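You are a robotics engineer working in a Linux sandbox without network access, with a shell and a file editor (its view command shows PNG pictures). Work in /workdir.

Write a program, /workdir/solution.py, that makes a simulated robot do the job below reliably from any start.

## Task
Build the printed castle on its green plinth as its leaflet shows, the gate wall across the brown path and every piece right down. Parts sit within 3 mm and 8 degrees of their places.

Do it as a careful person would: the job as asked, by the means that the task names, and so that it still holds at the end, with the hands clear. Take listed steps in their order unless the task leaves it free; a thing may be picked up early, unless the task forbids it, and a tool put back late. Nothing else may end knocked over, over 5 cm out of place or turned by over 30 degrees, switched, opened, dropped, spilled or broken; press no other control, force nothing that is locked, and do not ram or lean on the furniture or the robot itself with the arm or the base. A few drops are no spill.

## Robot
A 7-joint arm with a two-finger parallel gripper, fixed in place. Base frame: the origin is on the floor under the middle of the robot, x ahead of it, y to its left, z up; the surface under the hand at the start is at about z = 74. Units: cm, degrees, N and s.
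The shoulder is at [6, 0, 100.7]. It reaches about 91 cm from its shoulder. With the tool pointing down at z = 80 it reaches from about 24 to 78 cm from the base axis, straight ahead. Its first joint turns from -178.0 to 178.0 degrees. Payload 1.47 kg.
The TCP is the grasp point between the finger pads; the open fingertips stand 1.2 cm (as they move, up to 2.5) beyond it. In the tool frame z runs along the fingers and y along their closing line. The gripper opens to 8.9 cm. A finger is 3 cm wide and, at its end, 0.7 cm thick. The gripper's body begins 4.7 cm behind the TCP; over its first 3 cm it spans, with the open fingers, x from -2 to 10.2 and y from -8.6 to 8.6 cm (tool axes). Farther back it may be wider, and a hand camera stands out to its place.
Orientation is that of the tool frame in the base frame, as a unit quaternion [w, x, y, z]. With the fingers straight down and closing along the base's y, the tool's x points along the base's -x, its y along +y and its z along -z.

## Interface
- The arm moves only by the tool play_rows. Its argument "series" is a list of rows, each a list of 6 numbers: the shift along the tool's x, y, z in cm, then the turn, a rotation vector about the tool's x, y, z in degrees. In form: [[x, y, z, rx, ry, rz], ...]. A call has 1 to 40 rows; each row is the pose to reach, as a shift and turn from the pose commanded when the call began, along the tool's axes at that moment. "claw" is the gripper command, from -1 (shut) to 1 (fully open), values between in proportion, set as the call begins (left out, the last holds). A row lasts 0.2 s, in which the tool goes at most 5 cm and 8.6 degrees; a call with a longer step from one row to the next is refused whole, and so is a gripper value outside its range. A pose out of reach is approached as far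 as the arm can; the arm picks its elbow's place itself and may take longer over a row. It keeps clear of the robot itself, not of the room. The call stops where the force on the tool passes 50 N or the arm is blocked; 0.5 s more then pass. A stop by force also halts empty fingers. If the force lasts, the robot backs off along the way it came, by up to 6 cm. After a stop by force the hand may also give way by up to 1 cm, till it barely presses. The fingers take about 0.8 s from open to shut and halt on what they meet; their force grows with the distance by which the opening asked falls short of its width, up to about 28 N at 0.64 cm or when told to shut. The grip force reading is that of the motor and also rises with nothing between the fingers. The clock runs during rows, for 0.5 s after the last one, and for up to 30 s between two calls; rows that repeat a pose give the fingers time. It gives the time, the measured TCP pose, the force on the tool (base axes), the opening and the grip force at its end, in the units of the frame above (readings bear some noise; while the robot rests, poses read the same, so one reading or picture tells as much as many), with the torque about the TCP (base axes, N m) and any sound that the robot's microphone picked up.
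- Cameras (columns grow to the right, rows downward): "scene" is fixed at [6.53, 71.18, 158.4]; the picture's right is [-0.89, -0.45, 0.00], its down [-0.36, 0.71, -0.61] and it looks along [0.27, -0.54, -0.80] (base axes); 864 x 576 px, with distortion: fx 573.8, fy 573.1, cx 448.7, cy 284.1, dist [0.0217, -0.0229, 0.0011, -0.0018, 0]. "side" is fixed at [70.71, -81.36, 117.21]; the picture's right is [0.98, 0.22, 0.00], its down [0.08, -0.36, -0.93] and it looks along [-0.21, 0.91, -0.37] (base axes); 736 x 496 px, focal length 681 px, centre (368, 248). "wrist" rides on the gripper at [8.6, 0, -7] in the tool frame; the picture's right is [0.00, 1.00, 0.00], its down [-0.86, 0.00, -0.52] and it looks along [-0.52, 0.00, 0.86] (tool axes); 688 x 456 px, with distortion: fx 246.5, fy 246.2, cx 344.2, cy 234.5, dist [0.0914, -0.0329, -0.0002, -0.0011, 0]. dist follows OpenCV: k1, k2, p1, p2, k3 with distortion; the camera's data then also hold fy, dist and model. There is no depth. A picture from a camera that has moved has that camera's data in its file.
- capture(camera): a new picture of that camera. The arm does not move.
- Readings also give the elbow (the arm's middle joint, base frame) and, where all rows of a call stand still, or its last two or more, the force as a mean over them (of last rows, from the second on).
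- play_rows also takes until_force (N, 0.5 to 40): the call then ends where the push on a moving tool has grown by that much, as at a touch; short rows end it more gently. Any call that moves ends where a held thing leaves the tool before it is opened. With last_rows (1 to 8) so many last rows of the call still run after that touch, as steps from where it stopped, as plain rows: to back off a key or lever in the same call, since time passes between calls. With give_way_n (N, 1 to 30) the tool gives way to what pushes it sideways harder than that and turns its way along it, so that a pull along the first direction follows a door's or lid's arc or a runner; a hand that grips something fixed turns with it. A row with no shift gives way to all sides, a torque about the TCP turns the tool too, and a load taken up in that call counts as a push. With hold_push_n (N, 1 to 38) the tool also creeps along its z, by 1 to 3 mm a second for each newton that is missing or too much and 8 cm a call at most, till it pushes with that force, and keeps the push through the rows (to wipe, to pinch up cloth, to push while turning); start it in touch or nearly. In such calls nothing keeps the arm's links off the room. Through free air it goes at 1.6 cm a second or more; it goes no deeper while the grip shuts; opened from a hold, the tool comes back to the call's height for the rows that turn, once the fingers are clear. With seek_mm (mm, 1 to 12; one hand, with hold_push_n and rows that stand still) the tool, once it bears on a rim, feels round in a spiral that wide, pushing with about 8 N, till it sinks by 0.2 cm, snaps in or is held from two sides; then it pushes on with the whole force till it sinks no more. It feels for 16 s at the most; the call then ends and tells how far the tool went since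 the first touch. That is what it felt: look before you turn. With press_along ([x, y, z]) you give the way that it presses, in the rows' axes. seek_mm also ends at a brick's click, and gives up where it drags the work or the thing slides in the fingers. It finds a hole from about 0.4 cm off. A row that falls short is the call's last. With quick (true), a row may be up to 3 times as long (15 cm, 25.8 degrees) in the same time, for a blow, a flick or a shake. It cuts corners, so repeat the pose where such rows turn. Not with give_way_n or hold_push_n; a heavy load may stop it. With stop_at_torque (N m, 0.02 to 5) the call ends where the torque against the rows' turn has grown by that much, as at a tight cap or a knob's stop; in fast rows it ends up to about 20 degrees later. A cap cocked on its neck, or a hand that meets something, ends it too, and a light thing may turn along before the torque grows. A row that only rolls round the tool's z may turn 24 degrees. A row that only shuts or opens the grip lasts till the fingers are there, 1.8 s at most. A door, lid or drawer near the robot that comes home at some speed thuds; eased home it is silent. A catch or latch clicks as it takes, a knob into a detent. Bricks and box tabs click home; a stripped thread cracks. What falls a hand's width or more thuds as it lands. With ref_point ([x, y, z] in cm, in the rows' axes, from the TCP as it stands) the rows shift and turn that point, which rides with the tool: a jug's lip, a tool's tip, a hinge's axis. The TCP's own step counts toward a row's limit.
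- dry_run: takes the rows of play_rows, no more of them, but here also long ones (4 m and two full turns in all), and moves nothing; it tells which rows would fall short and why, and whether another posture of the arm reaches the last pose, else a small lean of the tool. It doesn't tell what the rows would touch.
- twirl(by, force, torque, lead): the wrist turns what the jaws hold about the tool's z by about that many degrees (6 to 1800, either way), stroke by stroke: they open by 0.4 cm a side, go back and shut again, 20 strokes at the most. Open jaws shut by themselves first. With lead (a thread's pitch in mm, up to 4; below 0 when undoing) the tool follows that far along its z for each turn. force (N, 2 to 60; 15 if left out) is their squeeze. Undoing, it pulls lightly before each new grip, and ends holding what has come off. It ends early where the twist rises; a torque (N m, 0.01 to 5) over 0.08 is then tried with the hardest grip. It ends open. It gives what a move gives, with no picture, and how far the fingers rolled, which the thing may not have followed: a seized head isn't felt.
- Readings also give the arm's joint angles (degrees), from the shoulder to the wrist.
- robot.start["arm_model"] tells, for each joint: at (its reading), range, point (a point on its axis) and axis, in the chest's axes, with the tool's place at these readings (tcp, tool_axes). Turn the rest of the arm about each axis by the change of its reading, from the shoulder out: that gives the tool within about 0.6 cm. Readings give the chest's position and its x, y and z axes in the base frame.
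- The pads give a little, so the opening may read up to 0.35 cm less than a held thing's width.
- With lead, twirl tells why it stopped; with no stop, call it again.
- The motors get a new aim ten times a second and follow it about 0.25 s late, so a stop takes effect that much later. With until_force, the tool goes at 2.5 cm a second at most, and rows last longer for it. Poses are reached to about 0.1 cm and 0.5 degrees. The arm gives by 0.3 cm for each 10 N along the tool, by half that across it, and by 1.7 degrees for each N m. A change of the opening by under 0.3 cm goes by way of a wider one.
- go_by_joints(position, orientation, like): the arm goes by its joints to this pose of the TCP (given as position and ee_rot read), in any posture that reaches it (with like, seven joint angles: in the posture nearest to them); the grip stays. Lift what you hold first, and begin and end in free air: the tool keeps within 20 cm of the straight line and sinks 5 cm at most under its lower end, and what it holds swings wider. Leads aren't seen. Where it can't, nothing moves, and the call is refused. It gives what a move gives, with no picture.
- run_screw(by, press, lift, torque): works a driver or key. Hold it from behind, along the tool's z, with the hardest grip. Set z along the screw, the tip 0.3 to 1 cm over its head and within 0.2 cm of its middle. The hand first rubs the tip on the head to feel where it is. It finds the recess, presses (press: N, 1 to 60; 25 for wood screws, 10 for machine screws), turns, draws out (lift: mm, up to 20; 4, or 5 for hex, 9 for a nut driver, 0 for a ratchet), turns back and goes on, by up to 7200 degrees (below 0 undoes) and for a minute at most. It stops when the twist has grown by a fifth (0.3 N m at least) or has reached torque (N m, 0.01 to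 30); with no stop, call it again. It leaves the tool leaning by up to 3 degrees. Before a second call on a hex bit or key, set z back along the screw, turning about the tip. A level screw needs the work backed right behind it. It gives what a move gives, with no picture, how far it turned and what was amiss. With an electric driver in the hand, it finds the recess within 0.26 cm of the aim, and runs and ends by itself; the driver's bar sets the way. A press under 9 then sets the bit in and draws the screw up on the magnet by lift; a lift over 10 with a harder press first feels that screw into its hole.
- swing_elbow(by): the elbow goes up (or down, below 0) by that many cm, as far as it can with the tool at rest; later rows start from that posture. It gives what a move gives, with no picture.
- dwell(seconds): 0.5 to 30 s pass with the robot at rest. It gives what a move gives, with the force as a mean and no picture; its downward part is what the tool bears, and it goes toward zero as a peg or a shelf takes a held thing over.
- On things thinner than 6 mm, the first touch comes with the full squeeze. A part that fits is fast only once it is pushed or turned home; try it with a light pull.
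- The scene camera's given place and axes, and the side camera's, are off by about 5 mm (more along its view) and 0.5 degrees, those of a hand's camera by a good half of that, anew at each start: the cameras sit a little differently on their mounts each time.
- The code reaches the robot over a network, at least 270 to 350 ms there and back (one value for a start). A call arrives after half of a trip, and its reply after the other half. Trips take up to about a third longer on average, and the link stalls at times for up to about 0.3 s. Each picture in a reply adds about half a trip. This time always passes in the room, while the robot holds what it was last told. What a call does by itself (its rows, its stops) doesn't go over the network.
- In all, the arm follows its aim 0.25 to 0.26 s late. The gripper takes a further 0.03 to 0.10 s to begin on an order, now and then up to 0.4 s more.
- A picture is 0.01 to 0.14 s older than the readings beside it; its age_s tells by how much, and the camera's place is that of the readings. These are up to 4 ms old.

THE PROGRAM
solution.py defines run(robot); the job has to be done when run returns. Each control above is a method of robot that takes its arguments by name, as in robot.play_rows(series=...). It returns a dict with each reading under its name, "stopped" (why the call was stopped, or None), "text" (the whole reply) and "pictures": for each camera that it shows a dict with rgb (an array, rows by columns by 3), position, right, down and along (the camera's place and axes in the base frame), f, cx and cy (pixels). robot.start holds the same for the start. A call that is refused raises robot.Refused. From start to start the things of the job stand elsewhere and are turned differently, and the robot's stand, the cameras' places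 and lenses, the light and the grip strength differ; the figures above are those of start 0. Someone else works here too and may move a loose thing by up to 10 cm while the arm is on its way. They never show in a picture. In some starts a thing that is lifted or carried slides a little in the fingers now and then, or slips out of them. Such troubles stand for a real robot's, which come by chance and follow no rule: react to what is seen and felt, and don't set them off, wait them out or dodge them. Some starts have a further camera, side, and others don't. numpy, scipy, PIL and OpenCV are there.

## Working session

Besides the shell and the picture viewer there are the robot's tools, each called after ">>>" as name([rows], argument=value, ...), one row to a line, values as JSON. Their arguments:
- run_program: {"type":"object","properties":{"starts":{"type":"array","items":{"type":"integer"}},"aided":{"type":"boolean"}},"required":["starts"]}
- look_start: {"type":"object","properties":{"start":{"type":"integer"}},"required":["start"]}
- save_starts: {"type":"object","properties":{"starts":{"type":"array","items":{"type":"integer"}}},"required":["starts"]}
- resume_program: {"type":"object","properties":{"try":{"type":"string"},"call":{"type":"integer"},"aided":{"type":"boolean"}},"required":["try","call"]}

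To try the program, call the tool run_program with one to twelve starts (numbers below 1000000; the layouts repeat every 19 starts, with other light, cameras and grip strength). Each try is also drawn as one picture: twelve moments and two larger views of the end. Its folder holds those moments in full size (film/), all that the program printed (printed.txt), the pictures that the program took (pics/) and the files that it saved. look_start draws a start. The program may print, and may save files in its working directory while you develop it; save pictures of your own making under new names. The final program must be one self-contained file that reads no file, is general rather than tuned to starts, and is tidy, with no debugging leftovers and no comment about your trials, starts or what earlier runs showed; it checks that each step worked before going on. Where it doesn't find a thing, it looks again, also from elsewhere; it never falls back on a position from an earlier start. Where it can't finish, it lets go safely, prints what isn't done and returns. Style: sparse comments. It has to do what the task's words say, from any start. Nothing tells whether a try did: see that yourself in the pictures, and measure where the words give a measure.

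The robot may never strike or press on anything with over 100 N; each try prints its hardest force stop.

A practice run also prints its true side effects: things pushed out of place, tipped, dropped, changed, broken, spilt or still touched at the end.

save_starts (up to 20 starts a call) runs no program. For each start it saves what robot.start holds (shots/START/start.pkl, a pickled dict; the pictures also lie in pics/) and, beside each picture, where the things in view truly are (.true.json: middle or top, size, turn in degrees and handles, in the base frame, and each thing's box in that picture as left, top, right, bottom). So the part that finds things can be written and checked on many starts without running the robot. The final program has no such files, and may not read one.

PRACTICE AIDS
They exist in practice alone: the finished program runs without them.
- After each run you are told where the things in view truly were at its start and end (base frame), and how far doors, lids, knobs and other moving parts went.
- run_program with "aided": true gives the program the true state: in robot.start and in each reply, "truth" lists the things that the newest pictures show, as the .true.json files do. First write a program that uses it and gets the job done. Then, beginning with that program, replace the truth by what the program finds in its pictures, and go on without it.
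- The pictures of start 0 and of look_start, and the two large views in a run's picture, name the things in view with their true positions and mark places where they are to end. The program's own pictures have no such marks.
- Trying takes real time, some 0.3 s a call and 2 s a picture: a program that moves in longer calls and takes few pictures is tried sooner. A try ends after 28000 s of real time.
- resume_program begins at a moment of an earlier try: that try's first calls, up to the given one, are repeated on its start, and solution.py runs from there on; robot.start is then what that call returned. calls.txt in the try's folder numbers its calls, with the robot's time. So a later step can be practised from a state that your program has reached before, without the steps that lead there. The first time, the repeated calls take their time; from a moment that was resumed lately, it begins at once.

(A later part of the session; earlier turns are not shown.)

>>> run_program(starts=[1,3,4,8,9,13,14,16], aided=true)

```text
start 1: the program ran to its end; ended at 54 s after 29 calls; force stops 0; side effects: none; picture: runs/006_start1/film.png
truly, at the start (base frame, cm): castle plinth middle [55.5, 1.0, 75.3], turned -90.0 degrees; round tower middle [38.2, 24.8, 77.9], turned 103.0 degrees; tower battlement middle [37.6, 4.6, 75.2], turned 148.0 degrees; pointed turret middle [75.2, 43.3, 77.0], turned 179.0 degrees; round tower middle [36.6, 39.9, 77.9], turned -117.0 degrees; tower battlement middle [59.6, 29.4, 75.2], turned 136.0 degrees; pointed turret middle [68.5, 46.1, 77.0], turned 1.0 degrees; round tower middle [61.4, 20.8, 77.9], turned -93.0 degrees; tower battlement middle [60.7, 46.6, 75.2], turned 10.0 degrees; pointed turret middle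 [46.4, 18.4, 77.0], turned 151.0 degrees; round tower middle [80.0, 35.5, 77.9], turned -29.0 degrees; tower battlement middle [77.3, 22.6, 75.2], turned 141.0 degrees; pointed turret middle [47.4, 25.3, 77.0], turned 147.0 degrees; plain wall middle [52.0, -20.0, 76.6], turned 77.0 degrees; plain wall middle [59.7, -26.1, 76.6], turned -92.0 degrees; plain wall middle [70.0, -15.2, 76.6], turned -150.0 degrees
truly, at the end (base frame, cm): castle plinth middle [55.5, 1.0, 75.3], turned -90.0 degrees; round tower middle [38.2, 24.8, 77.9], turned 103.0 degrees; tower battlement middle [37.6, 4.6, 75.2], turned 148.0 degrees; pointed turret middle [75.2, 43.3, 77.0], turned 179.0 degrees; round tower middle [36.6, 39.9, 77.9], turned -117.0 degrees; tower battlement middle [59.6, 29.4, 75.2], turned 136.0 degrees; pointed turret middle [68.5, 46.1, 77.0], turned 1.0 degrees; round tower middle [61.4, 20.8, 77.9], turned -93.0 degrees; tower battlement middle [60.7, 46.6, 75.2], turned 10.0 degrees; pointed turret middle [46.4, 18.4, 77.0], turned 151.0 degrees; round tower middle [80.0, 35.5, 77.9], turned -29.0 degrees; tower battlement middle [77.3, 22.6, 75.2], turned 141.0 degrees; pointed turret middle [47.4, 25.3, 77.0], turned 147.0 degrees; plain wall middle [52.0, -20.0, 76.6], turned 77.0 degrees; plain wall middle [59.7, -26.1, 76.6], turned -92.0 degrees; plain wall middle [70.0, -15.2, 76.6], turned -150.0 degrees
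jump True
-50.0 None
-29.0 None
-8.0 None
13.0 None
34.0 None
55.0 None
76.0 None
97.0 None
[53.57760755 -0.99987082 87.132     ] None
[59.57753133 -2.91956089 88.18221955] None
[55.62371409  1.00244378 88.40727713] None
[58.36118628  3.97650095 85.71732596] None
[55.31733673  1.17558658 87.45018944] None

start 3: the program ran to its end; ended at 54 s after 29 calls; force stops 0; side effects: none; picture: runs/006_start3/film.png
truly, at the start (base frame, cm): castle plinth middle [40.0, 5.2, 75.3], turned -93.0 degrees; round tower middle [23.1, -0.4, 77.9], turned 149.0 degrees; tower battlement middle [28.8, 23.6, 75.2], turned -103.0 degrees; pointed turret middle [23.7, 16.3, 77.0], turned 153.0 degrees; round tower middle [35.1, 52.9, 77.9], turned -46.0 degrees; tower battlement middle [62.1, 35.7, 75.2], turned -112.0 degrees; pointed turret middle [23.4, 50.3, 77.0], turned -129.0 degrees; round tower middle [48.9, 37.5, 77.9], turned -59.0 degrees; tower battlement middle [31.4, 42.4, 75.2], turned 75.0 degrees; pointed turret middle [59.3, 43.8, 77.0], turned -172.0 degrees; round tower middle [42.2, 22.2, 77.9], turned 100.0 degrees; tower battlement middle [44.1, 45.9, 75.2], turned -134.0 degrees; pointed turret middle [33.6, 31.2, 77.0], turned 21.0 degrees; plain wall middle [33.4, -16.6, 76.6], turned -70.0 degrees; plain wall middle [40.4, -14.4, 76.6], turned -83.0 degrees; plain wall middle [55.0, -16.4, 76.6], turned -132.0 degrees
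truly, at the end (base frame, cm): castle plinth middle [40.0, 5.2, 75.3], turned -93.0 degrees; round tower middle [23.1, -0.4, 77.9], turned 149.0 degrees; tower battlement middle [28.8, 23.6, 75.2], turned -103.0 degrees; pointed turret middle [23.7, 16.3, 77.0], turned 153.0 degrees; round tower middle [35.1, 52.9, 77.9], turned -46.0 degrees; tower battlement middle [62.1, 35.7, 75.2], turned -112.0 degrees; pointed turret middle [23.4, 50.3, 77.0], turned -129.0 degrees; round tower middle [48.9, 37.5, 77.9], turned -59.0 degrees; tower battlement middle [31.4, 42.4, 75.2], turned 75.0 degrees; pointed turret middle [59.3, 43.8, 77.0], turned -172.0 degrees; round tower middle [42.2, 22.2, 77.9], turned 100.0 degrees; tower battlement middle [44.1, 45.9, 75.2], turned -134.0 degrees; pointed turret middle [33.6, 31.2, 77.0], turned 21.0 degrees; plain wall middle [33.4, -16.6, 76.6], turned -70.0 degrees; plain wall middle [40.4, -14.4, 76.6], turned -83.0 degrees; plain wall middle [55.0, -16.4, 76.6], turned -132.0 degrees
jump True
97.0 None
76.0 None
55.0 None
34.0 None
13.0 None
-8.0 None
-29.0 None
-50.0 None
[38.35614102  2.96554175 87.132     ] None
[44.55583103  1.84834027 88.18221955] None
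[40.12232797  5.21862839 88.40727713] None
[42.44663194  8.52564836 85.71732596] None
[39.79591009  5.35014602 87.45018944] None

start 4: the program ran to its end; ended at 53 s after 29 calls; force stops 0; side effects: none; picture: runs/006_start4/film.png
truly, at the start (base frame, cm): castle plinth middle [59.8, 25.8, 75.3], turned -45.0 degrees; round tower middle [46.5, 37.6, 77.9], turned -18.0 degrees; tower battlement middle [36.9, 29.6, 75.2], turned -72.0 degrees; pointed turret middle [41.1, 21.2, 77.0], turned 158.0 degrees; round tower middle [29.6, 35.8, 77.9], turned 160.0 degrees; tower battlement middle [67.8, 43.2, 75.2], turned 112.0 degrees; pointed turret middle [34.8, 53.2, 77.0], turned 158.0 degrees; round tower middle [53.2, 64.2, 77.9], turned 150.0 degrees; tower battlement middle [41.0, 44.0, 75.2], turned -55.0 degrees; pointed turret middle [24.7, 42.0, 77.0], turned -95.0 degrees; round tower middle [57.0, 46.1, 77.9], turned 168.0 degrees; tower battlement middle [51.4, 53.7, 75.2], turned -142.0 degrees; pointed turret middle [24.3, 57.0, 77.0], turned -40.0 degrees; plain wall middle [70.2, 6.5, 76.6], turned 135.0 degrees; plain wall middle [73.5, 11.0, 76.6], turned -50.0 degrees; plain wall middle [88.9, 17.7, 76.6], turned -59.0 degrees
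truly, at the end (base frame, cm): castle plinth middle [59.8, 25.8, 75.3], turned -45.0 degrees; round tower middle [46.5, 37.6, 77.9], turned -18.0 degrees; tower battlement middle [36.9, 29.6, 75.2], turned -72.0 degrees; pointed turret middle [41.1, 21.2, 77.0], turned 158.0 degrees; round tower middle [29.6, 35.8, 77.9], turned 160.0 degrees; tower battlement middle [67.8, 43.2, 75.2], turned 112.0 degrees; pointed turret middle [34.8, 53.2, 77.0], turned 158.0 degrees; round tower middle [53.2, 64.2, 77.9], turned 150.0 degrees; tower battlement middle [41.0, 44.0, 75.2], turned -55.0 degrees; pointed turret middle [24.7, 42.0, 77.0], turned -95.0 degrees; round tower middle [57.0, 46.1, 77.9], turned 168.0 degrees; tower battlement middle [51.4, 53.7, 75.2], turned -142.0 degrees; pointed turret middle [24.3, 57.0, 77.0], turned -40.0 degrees; plain wall middle [70.2, 6.5, 76.6], turned 135.0 degrees; plain wall middle [73.5, 11.0, 76.6], turned -50.0 degrees; plain wall middle [88.9, 17.7, 76.6], turned -59.0 degrees
jump True
-50.0 None
-29.0 None
-8.0 None
13.0 None
34.0 None
55.0 None
76.0 None
97.0 None
[58.8802997  23.18289714 87.132     ] None
[65.13600411 23.92482548 88.18221955] None
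[59.9115561  25.85353863 88.40727713] None
[61.16883282 29.69515616 85.71732596] None
[59.56096028 25.88400316 87.45018944] None

start 8: the program ran to its end; ended at 50 s after 29 calls; force stops 0; side effects: none; picture: runs/006_start8/film.png
truly, at the start (base frame, cm): castle plinth middle [41.1, 34.5, 75.3], turned -39.0 degrees; round tower middle [16.5, 38.2, 77.9], turned 118.0 degrees; tower battlement middle [11.8, 44.3, 75.2], turned -45.0 degrees; pointed turret middle [1.5, 47.3, 77.0], turned 161.0 degrees; round tower middle [34.4, 71.8, 77.9], turned -103.0 degrees; tower battlement middle [9.2, 52.4, 75.2], turned 150.0 degrees; pointed turret middle [6.6, 62.3, 77.0], turned -69.0 degrees; round tower middle [17.9, 68.8, 77.9], turned -124.0 degrees; tower battlement middle [24.2, 43.6, 75.2], turned -32.0 degrees; pointed turret middle [29.4, 23.4, 77.0], turned -86.0 degrees; round tower middle [31.6, 50.4, 77.9], turned 69.0 degrees; tower battlement middle [26.8, 56.1, 75.2], turned -51.0 degrees; pointed turret middle [17.6, 59.5, 77.0], turned -158.0 degrees; plain wall middle [56.9, 20.9, 76.6], turned -37.0 degrees; plain wall middle [61.2, 5.6, 76.6], turned -121.0 degrees; plain wall middle [61.4, 25.4, 76.6], turned 155.0 degrees
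truly, at the end (base frame, cm): castle plinth middle [41.1, 34.5, 75.3], turned -39.0 degrees; round tower middle [16.5, 38.2, 77.9], turned 118.0 degrees; tower battlement middle [11.8, 44.3, 75.2], turned -45.0 degrees; pointed turret middle [1.5, 47.3, 77.0], turned 161.0 degrees; round tower middle [34.4, 71.8, 77.9], turned -103.0 degrees; tower battlement middle [9.2, 52.4, 75.2], turned 150.0 degrees; pointed turret middle [6.6, 62.3, 77.0], turned -69.0 degrees; round tower middle [17.9, 68.8, 77.9], turned -124.0 degrees; tower battlement middle [24.2, 43.6, 75.2], turned -32.0 degrees; pointed turret middle [29.4, 23.4, 77.0], turned -86.0 degrees; round tower middle [31.6, 50.4, 77.9], turned 69.0 degrees; tower battlement middle [26.8, 56.1, 75.2], turned -51.0 degrees; pointed turret middle [17.6, 59.5, 77.0], turned -158.0 degrees; plain wall middle [56.9, 20.9, 76.6], turned -37.0 degrees; plain wall middle [61.2, 5.6, 76.6], turned -121.0 degrees; plain wall middle [61.4, 25.4, 76.6], turned 155.0 degrees
jump True
97.0 None
76.0 None
55.0 None
34.0 None
13.0 None
-8.0 None
-29.0 None
-50.0 None
[41.07648899 31.72609964 87.132     ] None
[46.75569814 34.45206347 88.18221955] None
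[41.18823457 34.58675142 88.40727713] None
[41.13499253 38.6285252  85.71732596] None
[40.84663878 34.50214744 87.45018944] None

start 9: the program ran to its end; ended at 54 s after 29 calls; force stops 0; side effects: none; picture: runs/006_start9/film.png
truly, at the start (base frame, cm): castle plinth middle [49.1, 29.3, 75.3], turned -45.0 degrees; round tower middle [25.4, 31.4, 77.9], turned 86.0 degrees; tower battlement middle [4.8, 51.9, 75.2], turned 99.0 degrees; pointed turret middle [32.0, 25.8, 77.0], turned -168.0 degrees; round tower middle [40.5, 55.1, 77.9], turned -103.0 degrees; tower battlement middle [28.0, 62.4, 75.2], turned -145.0 degrees; pointed turret middle [48.0, 65.0, 77.0], turned -85.0 degrees; round tower middle [15.4, 42.1, 77.9], turned -2.0 degrees; tower battlement middle [35.5, 48.3, 75.2], turned -38.0 degrees; pointed turret middle [19.0, 49.8, 77.0], turned -56.0 degrees; round tower middle [60.0, 44.3, 77.9], turned 176.0 degrees; tower battlement middle [27.6, 42.2, 75.2], turned 58.0 degrees; pointed turret middle [35.3, 37.8, 77.0], turned -66.0 degrees; plain wall middle [57.4, 0.7, 76.6], turned -111.0 degrees; plain wall middle [61.0, 13.0, 76.6], turned -69.0 degrees; plain wall middle [71.5, 22.2, 76.6], turned -100.0 degrees
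truly, at the end (base frame, cm): castle plinth middle [49.1, 29.3, 75.3], turned -45.0 degrees; round tower middle [25.4, 31.4, 77.9], turned 86.0 degrees; tower battlement middle [4.8, 51.9, 75.2], turned 99.0 degrees; pointed turret middle [32.0, 25.8, 77.0], turned -168.0 degrees; round tower middle [40.5, 55.1, 77.9], turned -103.0 degrees; tower battlement middle [28.0, 62.4, 75.2], turned -145.0 degrees; pointed turret middle [48.0, 65.0, 77.0], turned -85.0 degrees; round tower middle [15.4, 42.1, 77.9], turned -2.0 degrees; tower battlement middle [35.5, 48.3, 75.2], turned -38.0 degrees; pointed turret middle [19.0, 49.8, 77.0], turned -56.0 degrees; round tower middle [60.0, 44.3, 77.9], turned 176.0 degrees; tower battlement middle [27.6, 42.2, 75.2], turned 58.0 degrees; pointed turret middle [35.3, 37.8, 77.0], turned -66.0 degrees; plain wall middle [57.4, 0.7, 76.6], turned -111.0 degrees; plain wall middle [61.0, 13.0, 76.6], turned -69.0 degrees; plain wall middle [71.5, 22.2, 76.6], turned -100.0 degrees
jump True
-50.0 None
-29.0 None
-8.0 None
13.0 None
34.0 None
55.0 None
76.0 None
97.0 None
[48.58074353 26.57503235 87.132     ] None
[54.65592936 28.24128935 88.18221955] None
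[49.20232771 29.36957145 88.40727713] None
[49.87283361 33.35569637 85.71732596] None
[48.85110817 29.34742761 87.45018944] None

start 13: the program ran to its end; ended at 53 s after 29 calls; force stops 0; side effects: none; picture: runs/006_start13/film.png
truly, at the start (base frame, cm): castle plinth middle [40.3, 35.3, 75.3], turned -42.0 degrees; round tower middle [32.8, 12.4, 77.9], turned -144.0 degrees; tower battlement middle [23.6, 27.9, 75.2], turned 18.0 degrees; pointed turret middle [10.0, 66.0, 77.0], turned 178.0 degrees; round tower middle [27.6, 46.9, 77.9], turned -112.0 degrees; tower battlement middle [36.5, 57.3, 75.2], turned -87.0 degrees; pointed turret middle [19.6, 36.3, 77.0], turned 67.0 degrees; round tower middle [31.3, 70.1, 77.9], turned -57.0 degrees; tower battlement middle [17.4, 55.3, 75.2], turned -66.0 degrees; pointed turret middle [9.6, 40.9, 77.0], turned -40.0 degrees; round tower middle [24.4, 72.7, 77.9], turned -124.0 degrees; tower battlement middle [4.8, 46.2, 75.2], turned -110.0 degrees; pointed turret middle [27.9, 62.5, 77.0], turned -49.0 degrees; plain wall middle [45.9, 13.8, 76.6], turned -45.0 degrees; plain wall middle [53.5, 22.7, 76.6], turned 73.0 degrees; plain wall middle [64.6, 23.2, 76.6], turned 63.0 degrees
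truly, at the end (base frame, cm): castle plinth middle [40.3, 35.3, 75.3], turned -42.0 degrees; round tower middle [32.8, 12.4, 77.9], turned -144.0 degrees; tower battlement middle [23.6, 27.9, 75.2], turned 18.0 degrees; pointed turret middle [10.0, 66.0, 77.0], turned 178.0 degrees; round tower middle [27.6, 46.9, 77.9], turned -112.0 degrees; tower battlement middle [36.5, 57.3, 75.2], turned -87.0 degrees; pointed turret middle [19.6, 36.3, 77.0], turned 67.0 degrees; round tower middle [31.3, 70.1, 77.9], turned -57.0 degrees; tower battlement middle [17.4, 55.3, 75.2], turned -66.0 degrees; pointed turret middle [9.6, 40.9, 77.0], turned -40.0 degrees; round tower middle [24.4, 72.7, 77.9], turned -124.0 degrees; tower battlement middle [4.8, 46.2, 75.2], turned -110.0 degrees; pointed turret middle [27.9, 62.5, 77.0], turned -49.0 degrees; plain wall middle [45.9, 13.8, 76.6], turned -45.0 degrees; plain wall middle [53.5, 22.7, 76.6], turned 73.0 degrees; plain wall middle [64.6, 23.2, 76.6], turned 63.0 degrees
jump True
-50.0 None
-29.0 None
-8.0 None
13.0 None
34.0 None
55.0 None
76.0 None
97.0 None
[40.34024487 32.52629195 87.132     ] None
[45.95530603 35.38205515 88.18221955] None
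[40.38621754 35.38875631 88.40727713] None
[40.24010169 39.42823897 85.71732596] None
[40.04665635 35.29632413 87.45018944] None

start 14: the program ran to its end; ended at 52 s after 29 calls; force stops 0; side effects: none; picture: runs/006_start14/film.png
truly, at the start (base frame, cm): castle plinth middle [42.8, 28.5, 75.3], turned 135.0 degrees; round tower middle [23.8, 33.3, 77.9], turned 24.0 degrees; tower battlement middle [14.7, 46.3, 75.2], turned -144.0 degrees; pointed turret middle [26.7, 46.4, 77.0], turned 33.0 degrees; round tower middle [35.1, 43.4, 77.9], turned 7.0 degrees; tower battlement middle [13.8, 64.2, 75.2], turned -75.0 degrees; pointed turret middle [25.7, 68.2, 77.0], turned 86.0 degrees; round tower middle [45.9, 47.7, 77.9], turned 166.0 degrees; tower battlement middle [32.0, 54.8, 75.2], turned -61.0 degrees; pointed turret middle [20.8, 56.1, 77.0], turned -91.0 degrees; round tower middle [44.9, 56.7, 77.9], turned -42.0 degrees; tower battlement middle [37.6, 62.2, 75.2], turned 43.0 degrees; pointed turret middle [63.1, 38.3, 77.0], turned -119.0 degrees; plain wall middle [55.7, 8.8, 76.6], turned -34.0 degrees; plain wall middle [59.2, 17.9, 76.6], turned -171.0 degrees; plain wall middle [75.8, 19.8, 76.6], turned 32.0 degrees
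truly, at the end (base frame, cm): castle plinth middle [42.8, 28.5, 75.3], turned 135.0 degrees; round tower middle [23.8, 33.3, 77.9], turned 24.0 degrees; tower battlement middle [14.7, 46.3, 75.2], turned -144.0 degrees; pointed turret middle [26.7, 46.4, 77.0], turned 33.0 degrees; round tower middle [35.1, 43.4, 77.9], turned 7.0 degrees; tower battlement middle [13.8, 64.2, 75.2], turned -75.0 degrees; pointed turret middle [25.7, 68.2, 77.0], turned 86.0 degrees; round tower middle [45.9, 47.7, 77.9], turned 166.0 degrees; tower battlement middle [32.0, 54.8, 75.2], turned -61.0 degrees; pointed turret middle [20.8, 56.1, 77.0], turned -91.0 degrees; round tower middle [44.9, 56.7, 77.9], turned -42.0 degrees; tower battlement middle [37.6, 62.2, 75.2], turned 43.0 degrees; pointed turret middle [63.1, 38.3, 77.0], turned -119.0 degrees; plain wall middle [55.7, 8.8, 76.6], turned -34.0 degrees; plain wall middle [59.2, 17.9, 76.6], turned -171.0 degrees; plain wall middle [75.8, 19.8, 76.6], turned 32.0 degrees
jump True
97.0 None
76.0 None
55.0 None
34.0 None
13.0 None
-8.0 None
-29.0 None
-50.0 None
[42.45022303 25.74814025 87.132     ] None
[48.41075958 27.78684067 88.18221955] None
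[42.89783029 28.57576531 88.40727713] None
[43.32058936 32.59572113 85.71732596] None
[42.54865192 28.53194777 87.45018944] None

start 16: the program ran to its end; ended at 52 s after 29 calls; force stops 0; side effects: none; picture: runs/006_start16/film.png
truly, at the start (base frame, cm): castle plinth middle [52.5, 16.9, 75.3], turned -50.0 degrees; round tower middle [39.0, 7.1, 77.9], turned -5.0 degrees; tower battlement middle [30.5, 20.8, 75.2], turned -62.0 degrees; pointed turret middle [21.4, 48.0, 77.0], turned 41.0 degrees; round tower middle [47.5, 56.4, 77.9], turned 133.0 degrees; tower battlement middle [13.1, 32.4, 75.2], turned -52.0 degrees; pointed turret middle [39.5, 60.2, 77.0], turned -91.0 degrees; round tower middle [32.8, 31.8, 77.9], turned 20.0 degrees; tower battlement middle [33.6, 46.4, 75.2], turned 161.0 degrees; pointed turret middle [41.4, 50.6, 77.0], turned 66.0 degrees; round tower middle [62.9, 30.8, 77.9], turned 111.0 degrees; tower battlement middle [47.3, 43.3, 75.2], turned 84.0 degrees; pointed turret middle [23.1, 39.5, 77.0], turned 54.0 degrees; plain wall middle [59.9, -6.4, 76.6], turned -48.0 degrees; plain wall middle [66.3, -2.9, 76.6], turned -35.0 degrees; plain wall middle [70.0, 4.5, 76.6], turned 114.0 degrees
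truly, at the end (base frame, cm): castle plinth middle [52.5, 16.9, 75.3], turned -50.0 degrees; round tower middle [39.0, 7.1, 77.9], turned -5.0 degrees; tower battlement middle [30.5, 20.8, 75.2], turned -62.0 degrees; pointed turret middle [21.4, 48.0, 77.0], turned 41.0 degrees; round tower middle [47.5, 56.4, 77.9], turned 133.0 degrees; tower battlement middle [13.1, 32.4, 75.2], turned -52.0 degrees; pointed turret middle [39.5, 60.2, 77.0], turned -91.0 degrees; round tower middle [32.8, 31.8, 77.9], turned 20.0 degrees; tower battlement middle [33.6, 46.4, 75.2], turned 161.0 degrees; pointed turret middle [41.4, 50.6, 77.0], turned 66.0 degrees; round tower middle [62.9, 30.8, 77.9], turned 111.0 degrees; tower battlement middle [47.3, 43.3, 75.2], turned 84.0 degrees; pointed turret middle [23.1, 39.5, 77.0], turned 54.0 degrees; plain wall middle [59.9, -6.4, 76.6], turned -48.0 degrees; plain wall middle [66.3, -2.9, 76.6], turned -35.0 degrees; plain wall middle [70.0, 4.5, 76.6], turned 114.0 degrees
jump True
-50.0 None
-29.0 None
-8.0 None
13.0 None
34.0 None
55.0 None
76.0 None
97.0 None
[51.32617764 14.38659254 87.132     ] None
[57.62457985 14.50669669 88.18221955] None
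[52.61630078 16.94225253 88.40727713] None
[54.24705452 20.64082148 85.71732596] None
[52.27043156 17.00721404 87.45018944] None
```

```bash
cd /workdir; ls runs; d=$(ls -d runs/* | tail -1); cut -c1-220 $d/trace.txt; grep -h "short\|refused" runs/*/trace.txt | cut -c1-300
```

```text
002_start0
003_start0
004_start0
005_start0
006_start1
006_start13
006_start14
006_start16
006_start3
006_start4
006_start8
006_start9
   1 play 3 [42.74, 10.96, 108.0] [0.04, 0.0, 0.04] {} t=1.3 F=[-0.5, -0.7, -0.2] op=8.86 g=0 q=[90, -38, -52, 115, -29, 90, -136] stop=None 
   3 jump [46.24, 11.99, 108.0] [16.6, -11.56, 0.0, 110.72, 0.01, 80.83, -0.01] t=5.1 F=[-0.2, 0.1, 0.1] op=8.86 g=0 q=[18, -12, -1, 110, 0, 81, 0] stop=None 
   6 play 17 [36.2, -36.01, 105.0] [0.12, -0.04, -0.06] {} t=9.3 F=[-0.3, -0.1, -0.5] op=8.86 g=0 q=[-19, -20, -28, 129, -14, 48, 10] stop=None 
  10 play 7 [47.1, -22.8, 105.0] [0.04, 0.05, -0.14] {} t=12.1 F=[-0.1, 0.2, 0.4] op=8.86 g=0 q=[-8, -19, -19, 129, -10, 48, 7] stop=None 
  13 play 7 [52.53, -6.55, 105.0] [-0.01, -0.02, -0.07] {} t=14.9 F=[0.3, 0.5, 0.2] op=8.86 g=0 q=[3, -18, -10, 129, -4, 47, 3] stop=None 
  16 play 7 [51.79, 10.56, 105.0] [-0.01, 0.11, 0.1] {} t=17.7 F=[-0.5, 0.4, 0.4] op=8.86 g=0 q=[13, -18, 0, 129, 0, 47, 1] stop=None 
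  19 play 7 [44.95, 26.27, 105.0] [-0.05, -0.09, -0.02] {} t=20.4 F=[0.2, -0.3, 0.5] op=8.86 g=0 q=[24, -18, 9, 130, 4, 46, -4] stop=None 
  22 play 7 [32.95, 38.49, 105.0] [0.02, -0.05, -0.05] {} t=23.2 F=[-0.7, 0.2, -0.8] op=8.86 g=0 q=[35, -19, 18, 129, 9, 48, -7] stop=None 
  26 play 7 [17.36, 45.59, 105.0] [0.04, 0.13, 0.01] {} t=25.9 F=[0.8, 0.4, -0.8] op=8.86 g=0 q=[46, -20, 27, 128, 13, 48, -10] stop=None 
  28 play 7 [0.26, 46.64, 105.0] [-0.05, -0.12, -0.06] {} t=28.7 F=[-0.4, 0.5, 0.0] op=8.86 g=0 q=[59, -22, 34, 129, 18, 49, -13] stop=None 
  33 play 14 [44.86, 26.42, 105.0] [0.03, 0.01, -0.05] {} t=32.9 F=[-0.4, -0.2, -0.5] op=8.86 g=0 q=[25, -18, 8, 129, 4, 47, -3] stop=None 
  35 play 20 [48.58, 26.58, 87.13] [-0.04, 0.03, 0.01] {} t=37.8 F=[0.0, 0.1, 0.0] op=8.86 g=0 q=[22, 13, 10, 118, -3, 50, 135] stop=None 
  39 play 15 [54.66, 28.24, 88.18] [0.02, 0.01, 0.05] {} t=42.1 F=[0.3, 0.1, 0.8] op=8.86 g=0 q=[11, 28, 21, 94, -5, 66, 43] stop=None 
  43 play 9 [49.2, 29.37, 88.41] [-0.02, -0.05, -0.09] {} t=45.3 F=[0.8, 0.3, 0.2] op=8.86 g=0 q=[7, 9, 28, 127, -8, 32, 6] stop=None 
  47 play 10 [49.87, 33.36, 85.72] [0.01, 0.06, 0.07] {} t=48.7 F=[0.1, -1.0, 0.1] op=8.86 g=0 q=[14, 31, 31, 96, -23, 66, -26] stop=None 
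  50 play 14 [48.85, 29.35, 87.45] [0.01, -0.1, 0.07] {} t=52.8 F=[-0.6, 0.3, 0.5] op=8.86 g=0 q=[-15, 33, 55, 103, -19, 66, -123] stop=None 
```

```bash
cd /workdir; python3 - <<'EOF'
import pickle,cv2,numpy as np
T=[]
for s,ids in ((4,(1,2,3,5)),(3,(1,3,5,6)),(14,(1,3,5,9)),(9,(2,4,6,10))):
    L=pickle.load(open(f'runs/006_start{s}/log.pkl','rb'))
    T.append(np.hstack([cv2.resize(L[i]['pic']['rgb'][...,::-1],None,fx=.72,fy=.72,interpolation=cv2.INTER_AREA) for i in ids]))
cv2.imwrite('v/a.jpg',np.vstack(T))
EOF
```

```text
(no output)
```

View /workdir/v/a.jpg

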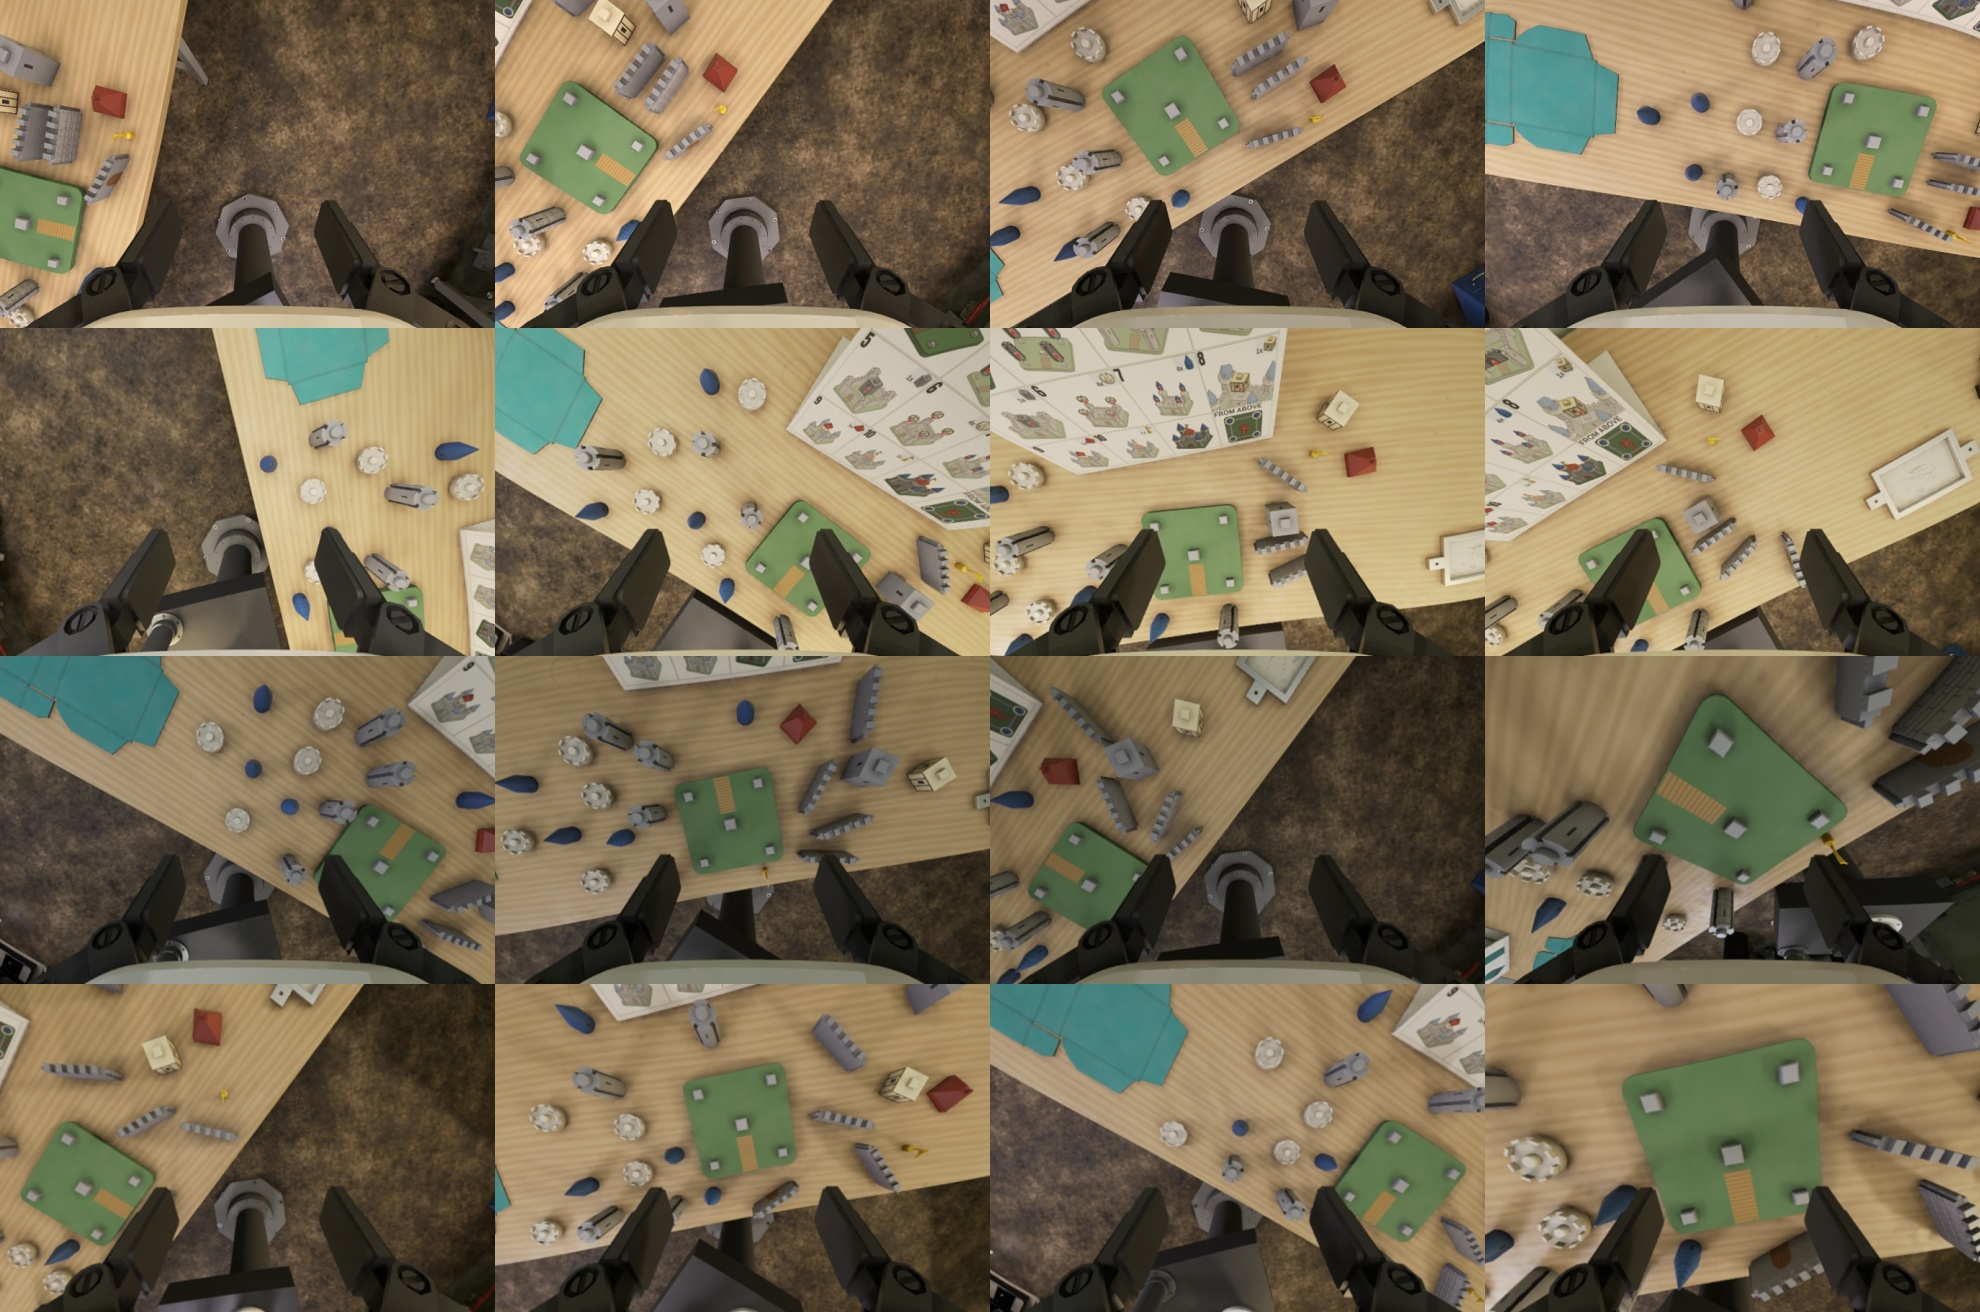

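```bash
cd /workdir && ls -la . dev dev/src runs && cat dev/src/a_head.py dev/src/e_arm.py dev/trace.py
```

```text
.:
total 44
drwxr-xr-x  8 agent agent  4096 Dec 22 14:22 .
drwxr-xr-x 22 root  root   4096 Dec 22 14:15 ..
drwxr-xr-x  3 agent agent  4096 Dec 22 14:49 dev
drwxr-xr-x  2 agent agent  4096 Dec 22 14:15 pics
drwxr-xr-x 14 agent agent  4096 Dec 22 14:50 runs
drwxr-xr-x 21 agent agent  4096 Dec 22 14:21 shots
-rw-r--r--  1 agent agent 10038 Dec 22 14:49 solution.py
drwxr-xr-x  3 agent agent  4096 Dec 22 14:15 start0
drwxr-xr-x  2 agent agent  4096 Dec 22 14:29 v

dev:
total 48
drwxr-xr-x 3 agent agent 4096 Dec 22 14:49 .
drwxr-xr-x 8 agent agent 4096 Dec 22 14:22 ..
-rw-r--r-- 1 agent agent 3959 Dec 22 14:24 base0.py
-rw-r--r-- 1 agent agent 3756 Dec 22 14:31 dims.py
-rw-r--r-- 1 agent agent 1153 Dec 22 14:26 e1.py
-rw-r--r-- 1 agent agent 1809 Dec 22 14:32 e2.py
-rw-r--r-- 1 agent agent 1412 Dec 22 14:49 e3.py
-rw-r--r-- 1 agent agent 6498 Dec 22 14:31 geo.py
drwxr-xr-x 2 agent agent 4096 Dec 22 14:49 src
-rw-r--r-- 1 agent agent 1136 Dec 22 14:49 trace.py
-rw-r--r-- 1 agent agent  698 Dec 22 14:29 view.py

dev/src:
total 20
drwxr-xr-x 2 agent agent 4096 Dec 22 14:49 .
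drwxr-xr-x 3 agent agent 4096 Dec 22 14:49 ..
-rw-r--r-- 1 agent agent 2255 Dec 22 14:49 a_head.py
-rw-r--r-- 1 agent agent 5235 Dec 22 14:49 e_arm.py

runs:
total 56
drwxr-xr-x 14 agent agent 4096 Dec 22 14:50 .
drwxr-xr-x  8 agent agent 4096 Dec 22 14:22 ..
drwxr-xr-x  4 agent agent 4096 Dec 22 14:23 002_start0
drwxr-xr-x  4 agent agent 4096 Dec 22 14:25 003_start0
drwxr-xr-x  4 agent agent 4096 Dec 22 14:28 004_start0
drwxr-xr-x  4 agent agent 4096 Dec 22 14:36 005_start0
drwxr-xr-x  4 agent agent 4096 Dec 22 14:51 006_start1
drwxr-xr-x  4 agent agent 4096 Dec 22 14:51 006_start13
drwxr-xr-x  4 agent agent 4096 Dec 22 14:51 006_start14
drwxr-xr-x  4 agent agent 4096 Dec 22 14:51 006_start16
drwxr-xr-x  4 agent agent 4096 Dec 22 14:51 006_start3
drwxr-xr-x  4 agent agent 4096 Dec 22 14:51 006_start4
drwxr-xr-x  4 agent agent 4096 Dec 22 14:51 006_start8
drwxr-xr-x  4 agent agent 4096 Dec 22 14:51 006_start9
"""Builds the printed castle on its plinth, step by step as its leaflet shows.

The hand camera finds the parts by colour and shape and measures them by fitting
their edges. Units are cm, degrees and N.
"""
import itertools

import cv2
import numpy as np
from scipy.spatial.transform import Rotation

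TABLE_Z = 74.0
UP = np.array([0.0, 0.0, 1.0])


# ---------------------------------------------------------------- geometry

def rot(vector):
    """Rotation matrix of a rotation vector in degrees."""
    return cv2.Rodrigues(np.radians(np.asarray(vector, float)))[0]


def rotvec(R):
    return Rotation.from_matrix(R).as_rotvec(degrees=True)


def rot_z(angle):
    return rot([0, 0, angle])


def wrap(angle, period=360.0):
    return (angle + period / 2) % period - period / 2


def heading(v):
    return float(np.degrees(np.arctan2(v[1], v[0])))


def along(angle, length=1.0):
    return rot_z(angle)[:, 0] * length


class Pose:
    def __init__(self, R=None, t=(0, 0, 0)):
        self.R = np.eye(3) if R is None else R
        self.t = np.array(t, float)

    def __mul__(self, other):
        return Pose(self.R @ other.R, self.R @ other.t + self.t)

    def __call__(self, points):
        return np.asarray(points, float) @ self.R.T + self.t

    def local(self, points):
        return (np.asarray(points, float) - self.t) @ self.R

    def inv(self):
        return Pose(self.R.T, -self.t @ self.R)

    def shifted(self, d):
        return Pose(self.R, self.t + d)

    def raised(self, dz):
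        return self.shifted(UP * dz)

    def at_height(self, z):
        return self.raised(z - self.t[2])

    @property
    def yaw(self):
        return heading(self.R[:, 0] if abs(self.R[2, 0]) < 0.8 else np.cross(self.R[:, 1], UP))

    @property
    def tilt(self):
        return float(np.degrees(np.arccos(np.clip(self.R[2, 2], -1, 1))))


def flat(x, y, z, yaw=0.0):
    return Pose(rot_z(yaw), [x, y, z])


def tool_axes(yaw, pitch=0.0):
    """Fingers down, the camera's side towards yaw; a positive pitch raises the camera."""
    return rot_z(yaw) @ np.diag([1.0, -1.0, -1.0]) @ rot([0, pitch, 0])


def tool_angles(R):
    yaw = heading(R[:, 1]) + 90
    return yaw, float(np.degrees(np.arctan2(R[:, 2] @ along(yaw), -R[2, 2])))


# ---------------------------------------------------------------- arm

class Trouble(Exception):
    """A step did not go as planned."""


class Kinematics:
    """The arm's joints in the posture with the elbow up."""

    def __init__(self, start):
        model = start["arm_model"]
        chest = Pose(np.array(start["chest axes"], float).T, start["chest position"])
        self.at = np.array(model["at"], float)
        self.range = np.array(model["range"], float)
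        self.points = chest(model["point"])
        self.axes = np.array(model["axis"], float) @ chest.R.T
        self.axes /= np.linalg.norm(self.axes, axis=1)[:, None]
        self.tool = chest * Pose(np.array(model["tool_axes"], float).T, model["tcp"])
        self.shoulder = self.points[0]

    def forward(self, q):
        R, t, points, axes = np.eye(3), np.zeros(3), [], []
        for point, axis, turn in zip(self.points, self.axes, q - self.at):
            points.append(R @ point + t)
            axes.append(R @ axis)
            step = rot(axis * turn)
            t = t + R @ (point - step @ point)
            R = R @ step
        return Pose(R, t) * self.tool, np.array(points), np.array(axes)

    def azimuth(self, point):
        return heading(point - self.shoulder)

    def solve(self, goal, seed=None):
        """Joint angles for a tool pose, with a margin to all limits, or None."""
        if seed is None:
            az = self.azimuth(goal.t - 24 * goal.R[:, 2])
            seed = [az, 10, 0, 100, 0, 70, wrap(az - tool_angles(goal.R)[0])]
        q = np.array(seed, float)
        free = [0, 1, 3, 4, 5, 6]
        for _ in range(25):
            pose, points, axes = self.forward(q)
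            error = np.r_[goal.t - pose.t, 30 * cv2.Rodrigues(goal.R @ pose.R.T)[0].ravel()]
            if np.linalg.norm(error) < 0.1:
                inside = (q > self.range[:, 0] + 9).all() and (q < self.range[:, 1] - 9).all()
                return q if inside and 34 < q[3] < 165 and q[5] > 8 else None
            J = np.vstack([np.cross(axes, pose.t - points).T, 30 * axes.T])[:, free]
            step = np.degrees(np.linalg.solve(J.T @ J + np.eye(6), J.T @ error))
            q[free] += step * min(1.0, 30 / np.abs(step).max())
        return None


class Arm:
    def __init__(self, robot):
        self.robot = robot
        self.kin = Kinematics(robot.start)
        self.read(robot.start)

    def read(self, reply):
        w, x, y, z = reply["ee_rot"]
        self.pose = Pose(Rotation.from_quat([x, y, z, w]).as_matrix(), reply["position"])
        self.joints = np.array(reply["joint angles"], float)
        self.opening = reply["opening"]
        self.force = np.array(reply["contact_force"], float)
        self.stopped = reply["stopped"]
        self.reply = reply

    def play(self, poses, opening=None, **options):
        """Runs through tool poses, one a row; returns why it stopped, or None."""
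        if opening is not None:
            options["claw"] = float(np.clip(2 * opening / FULL_OPENING - 1, -1, 1))
        poses = list(poses)
        while poses:
            back = self.pose.inv()
            rows = []
            for pose in poses[:40]:
                step = back * pose
                turn = rotvec(step.R)
                if np.linalg.norm(turn) > 160:
                    break
                rows.append([float(v) for v in (*step.t, *turn)])
            goal, poses = poses[len(rows) - 1], poses[len(rows):]
            self.read(self.robot.play_rows(series=rows, **options))
            trace("play", len(rows), goal.t, self.pose.t - goal.t, options, self.reply)
            options.pop("claw", None)
            if self.stopped:
                return self.stopped
            miss = goal.inv() * self.pose
            if np.linalg.norm(miss.t) > 1.5 or np.linalg.norm(rotvec(miss.R)) > 5:
                return "fell short"
        return None

    def line(self, start, goal, step=4.0):
        turn = rotvec(goal.R @ start.R.T)
        count = int(max(1, np.ceil(np.linalg.norm(goal.t - start.t) / step),
                        np.ceil(np.linalg.norm(turn) / 7.5)))
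        return [Pose(rot(turn * s) @ start.R, start.t + (goal.t - start.t) * s)
                for s in np.arange(1, count + 1) / count]

    def move(self, *goals, step=4.0, settle=1, **options):
        poses = [self.pose]
        for goal in goals:
            poses += self.line(poses[-1], goal, step)
        return self.play(poses[1:] + poses[-1:] * settle, **options)

    def grip(self, opening, rows=3):
        return self.play([self.pose] * rows, opening)

    def jump(self, goal):
        """Goes by the joints to a pose in free air, into the elbow-up posture."""
        q = self.kin.solve(goal)
        if q is None:
            return False
        x, y, z, w = Rotation.from_matrix(goal.R).as_quat()
        try:
            self.read(self.robot.go_by_joints(
                position=[float(v) for v in goal.t], orientation=[float(v) for v in (w, x, y, z)],
                like=[float(v) for v in q]))
        except self.robot.Refused as why:
            trace("refused", why)
            return False
        trace("jump", goal.t, q, self.reply)
        return np.abs(self.joints - q).max() < 45


import pickle as _pickle, time as _time
_T0 = _time.time()
def _fmt(a):
    if isinstance(a, dict) and "ee_rot" in a:
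        extra = [l for l in a["text"].split("\n") if not l.startswith(("time", "position", "ee_rot", "contact_force", "torque", "opening", "gripper_force", "joint", "elbow", "chest"))]
        return "t=%.1f F=%s op=%.2f g=%.0f q=%s stop=%s %s" % (a["time"], a["contact_force"], a["opening"], a["gripper_force"], np.round(a["joint angles"]).astype(int).tolist(), a["stopped"], extra or "")
    if isinstance(a, Pose):
        return "<%.2f %.2f %.2f yaw %.1f tilt %.1f>" % (*a.t, a.yaw, a.tilt)
    if isinstance(a, np.ndarray):
        return str(np.round(a.astype(float), 2).tolist())
    if isinstance(a, (float, np.floating)):
        return "%.2f" % a
    if isinstance(a, (list, tuple)):
        return "[" + " ".join(_fmt(x) for x in a) + "]"
    return str(a)
_LOG = []
def trace(*args):
    if args[0] == "pickle":
        _pickle.dump(args[2], open(args[1] + ".pkl", "wb"))
        return
    with open("trace.txt", "a") as f:
        print("%4.0f" % (_time.time() - _T0), *[_fmt(a) for a in args], file=f)
```

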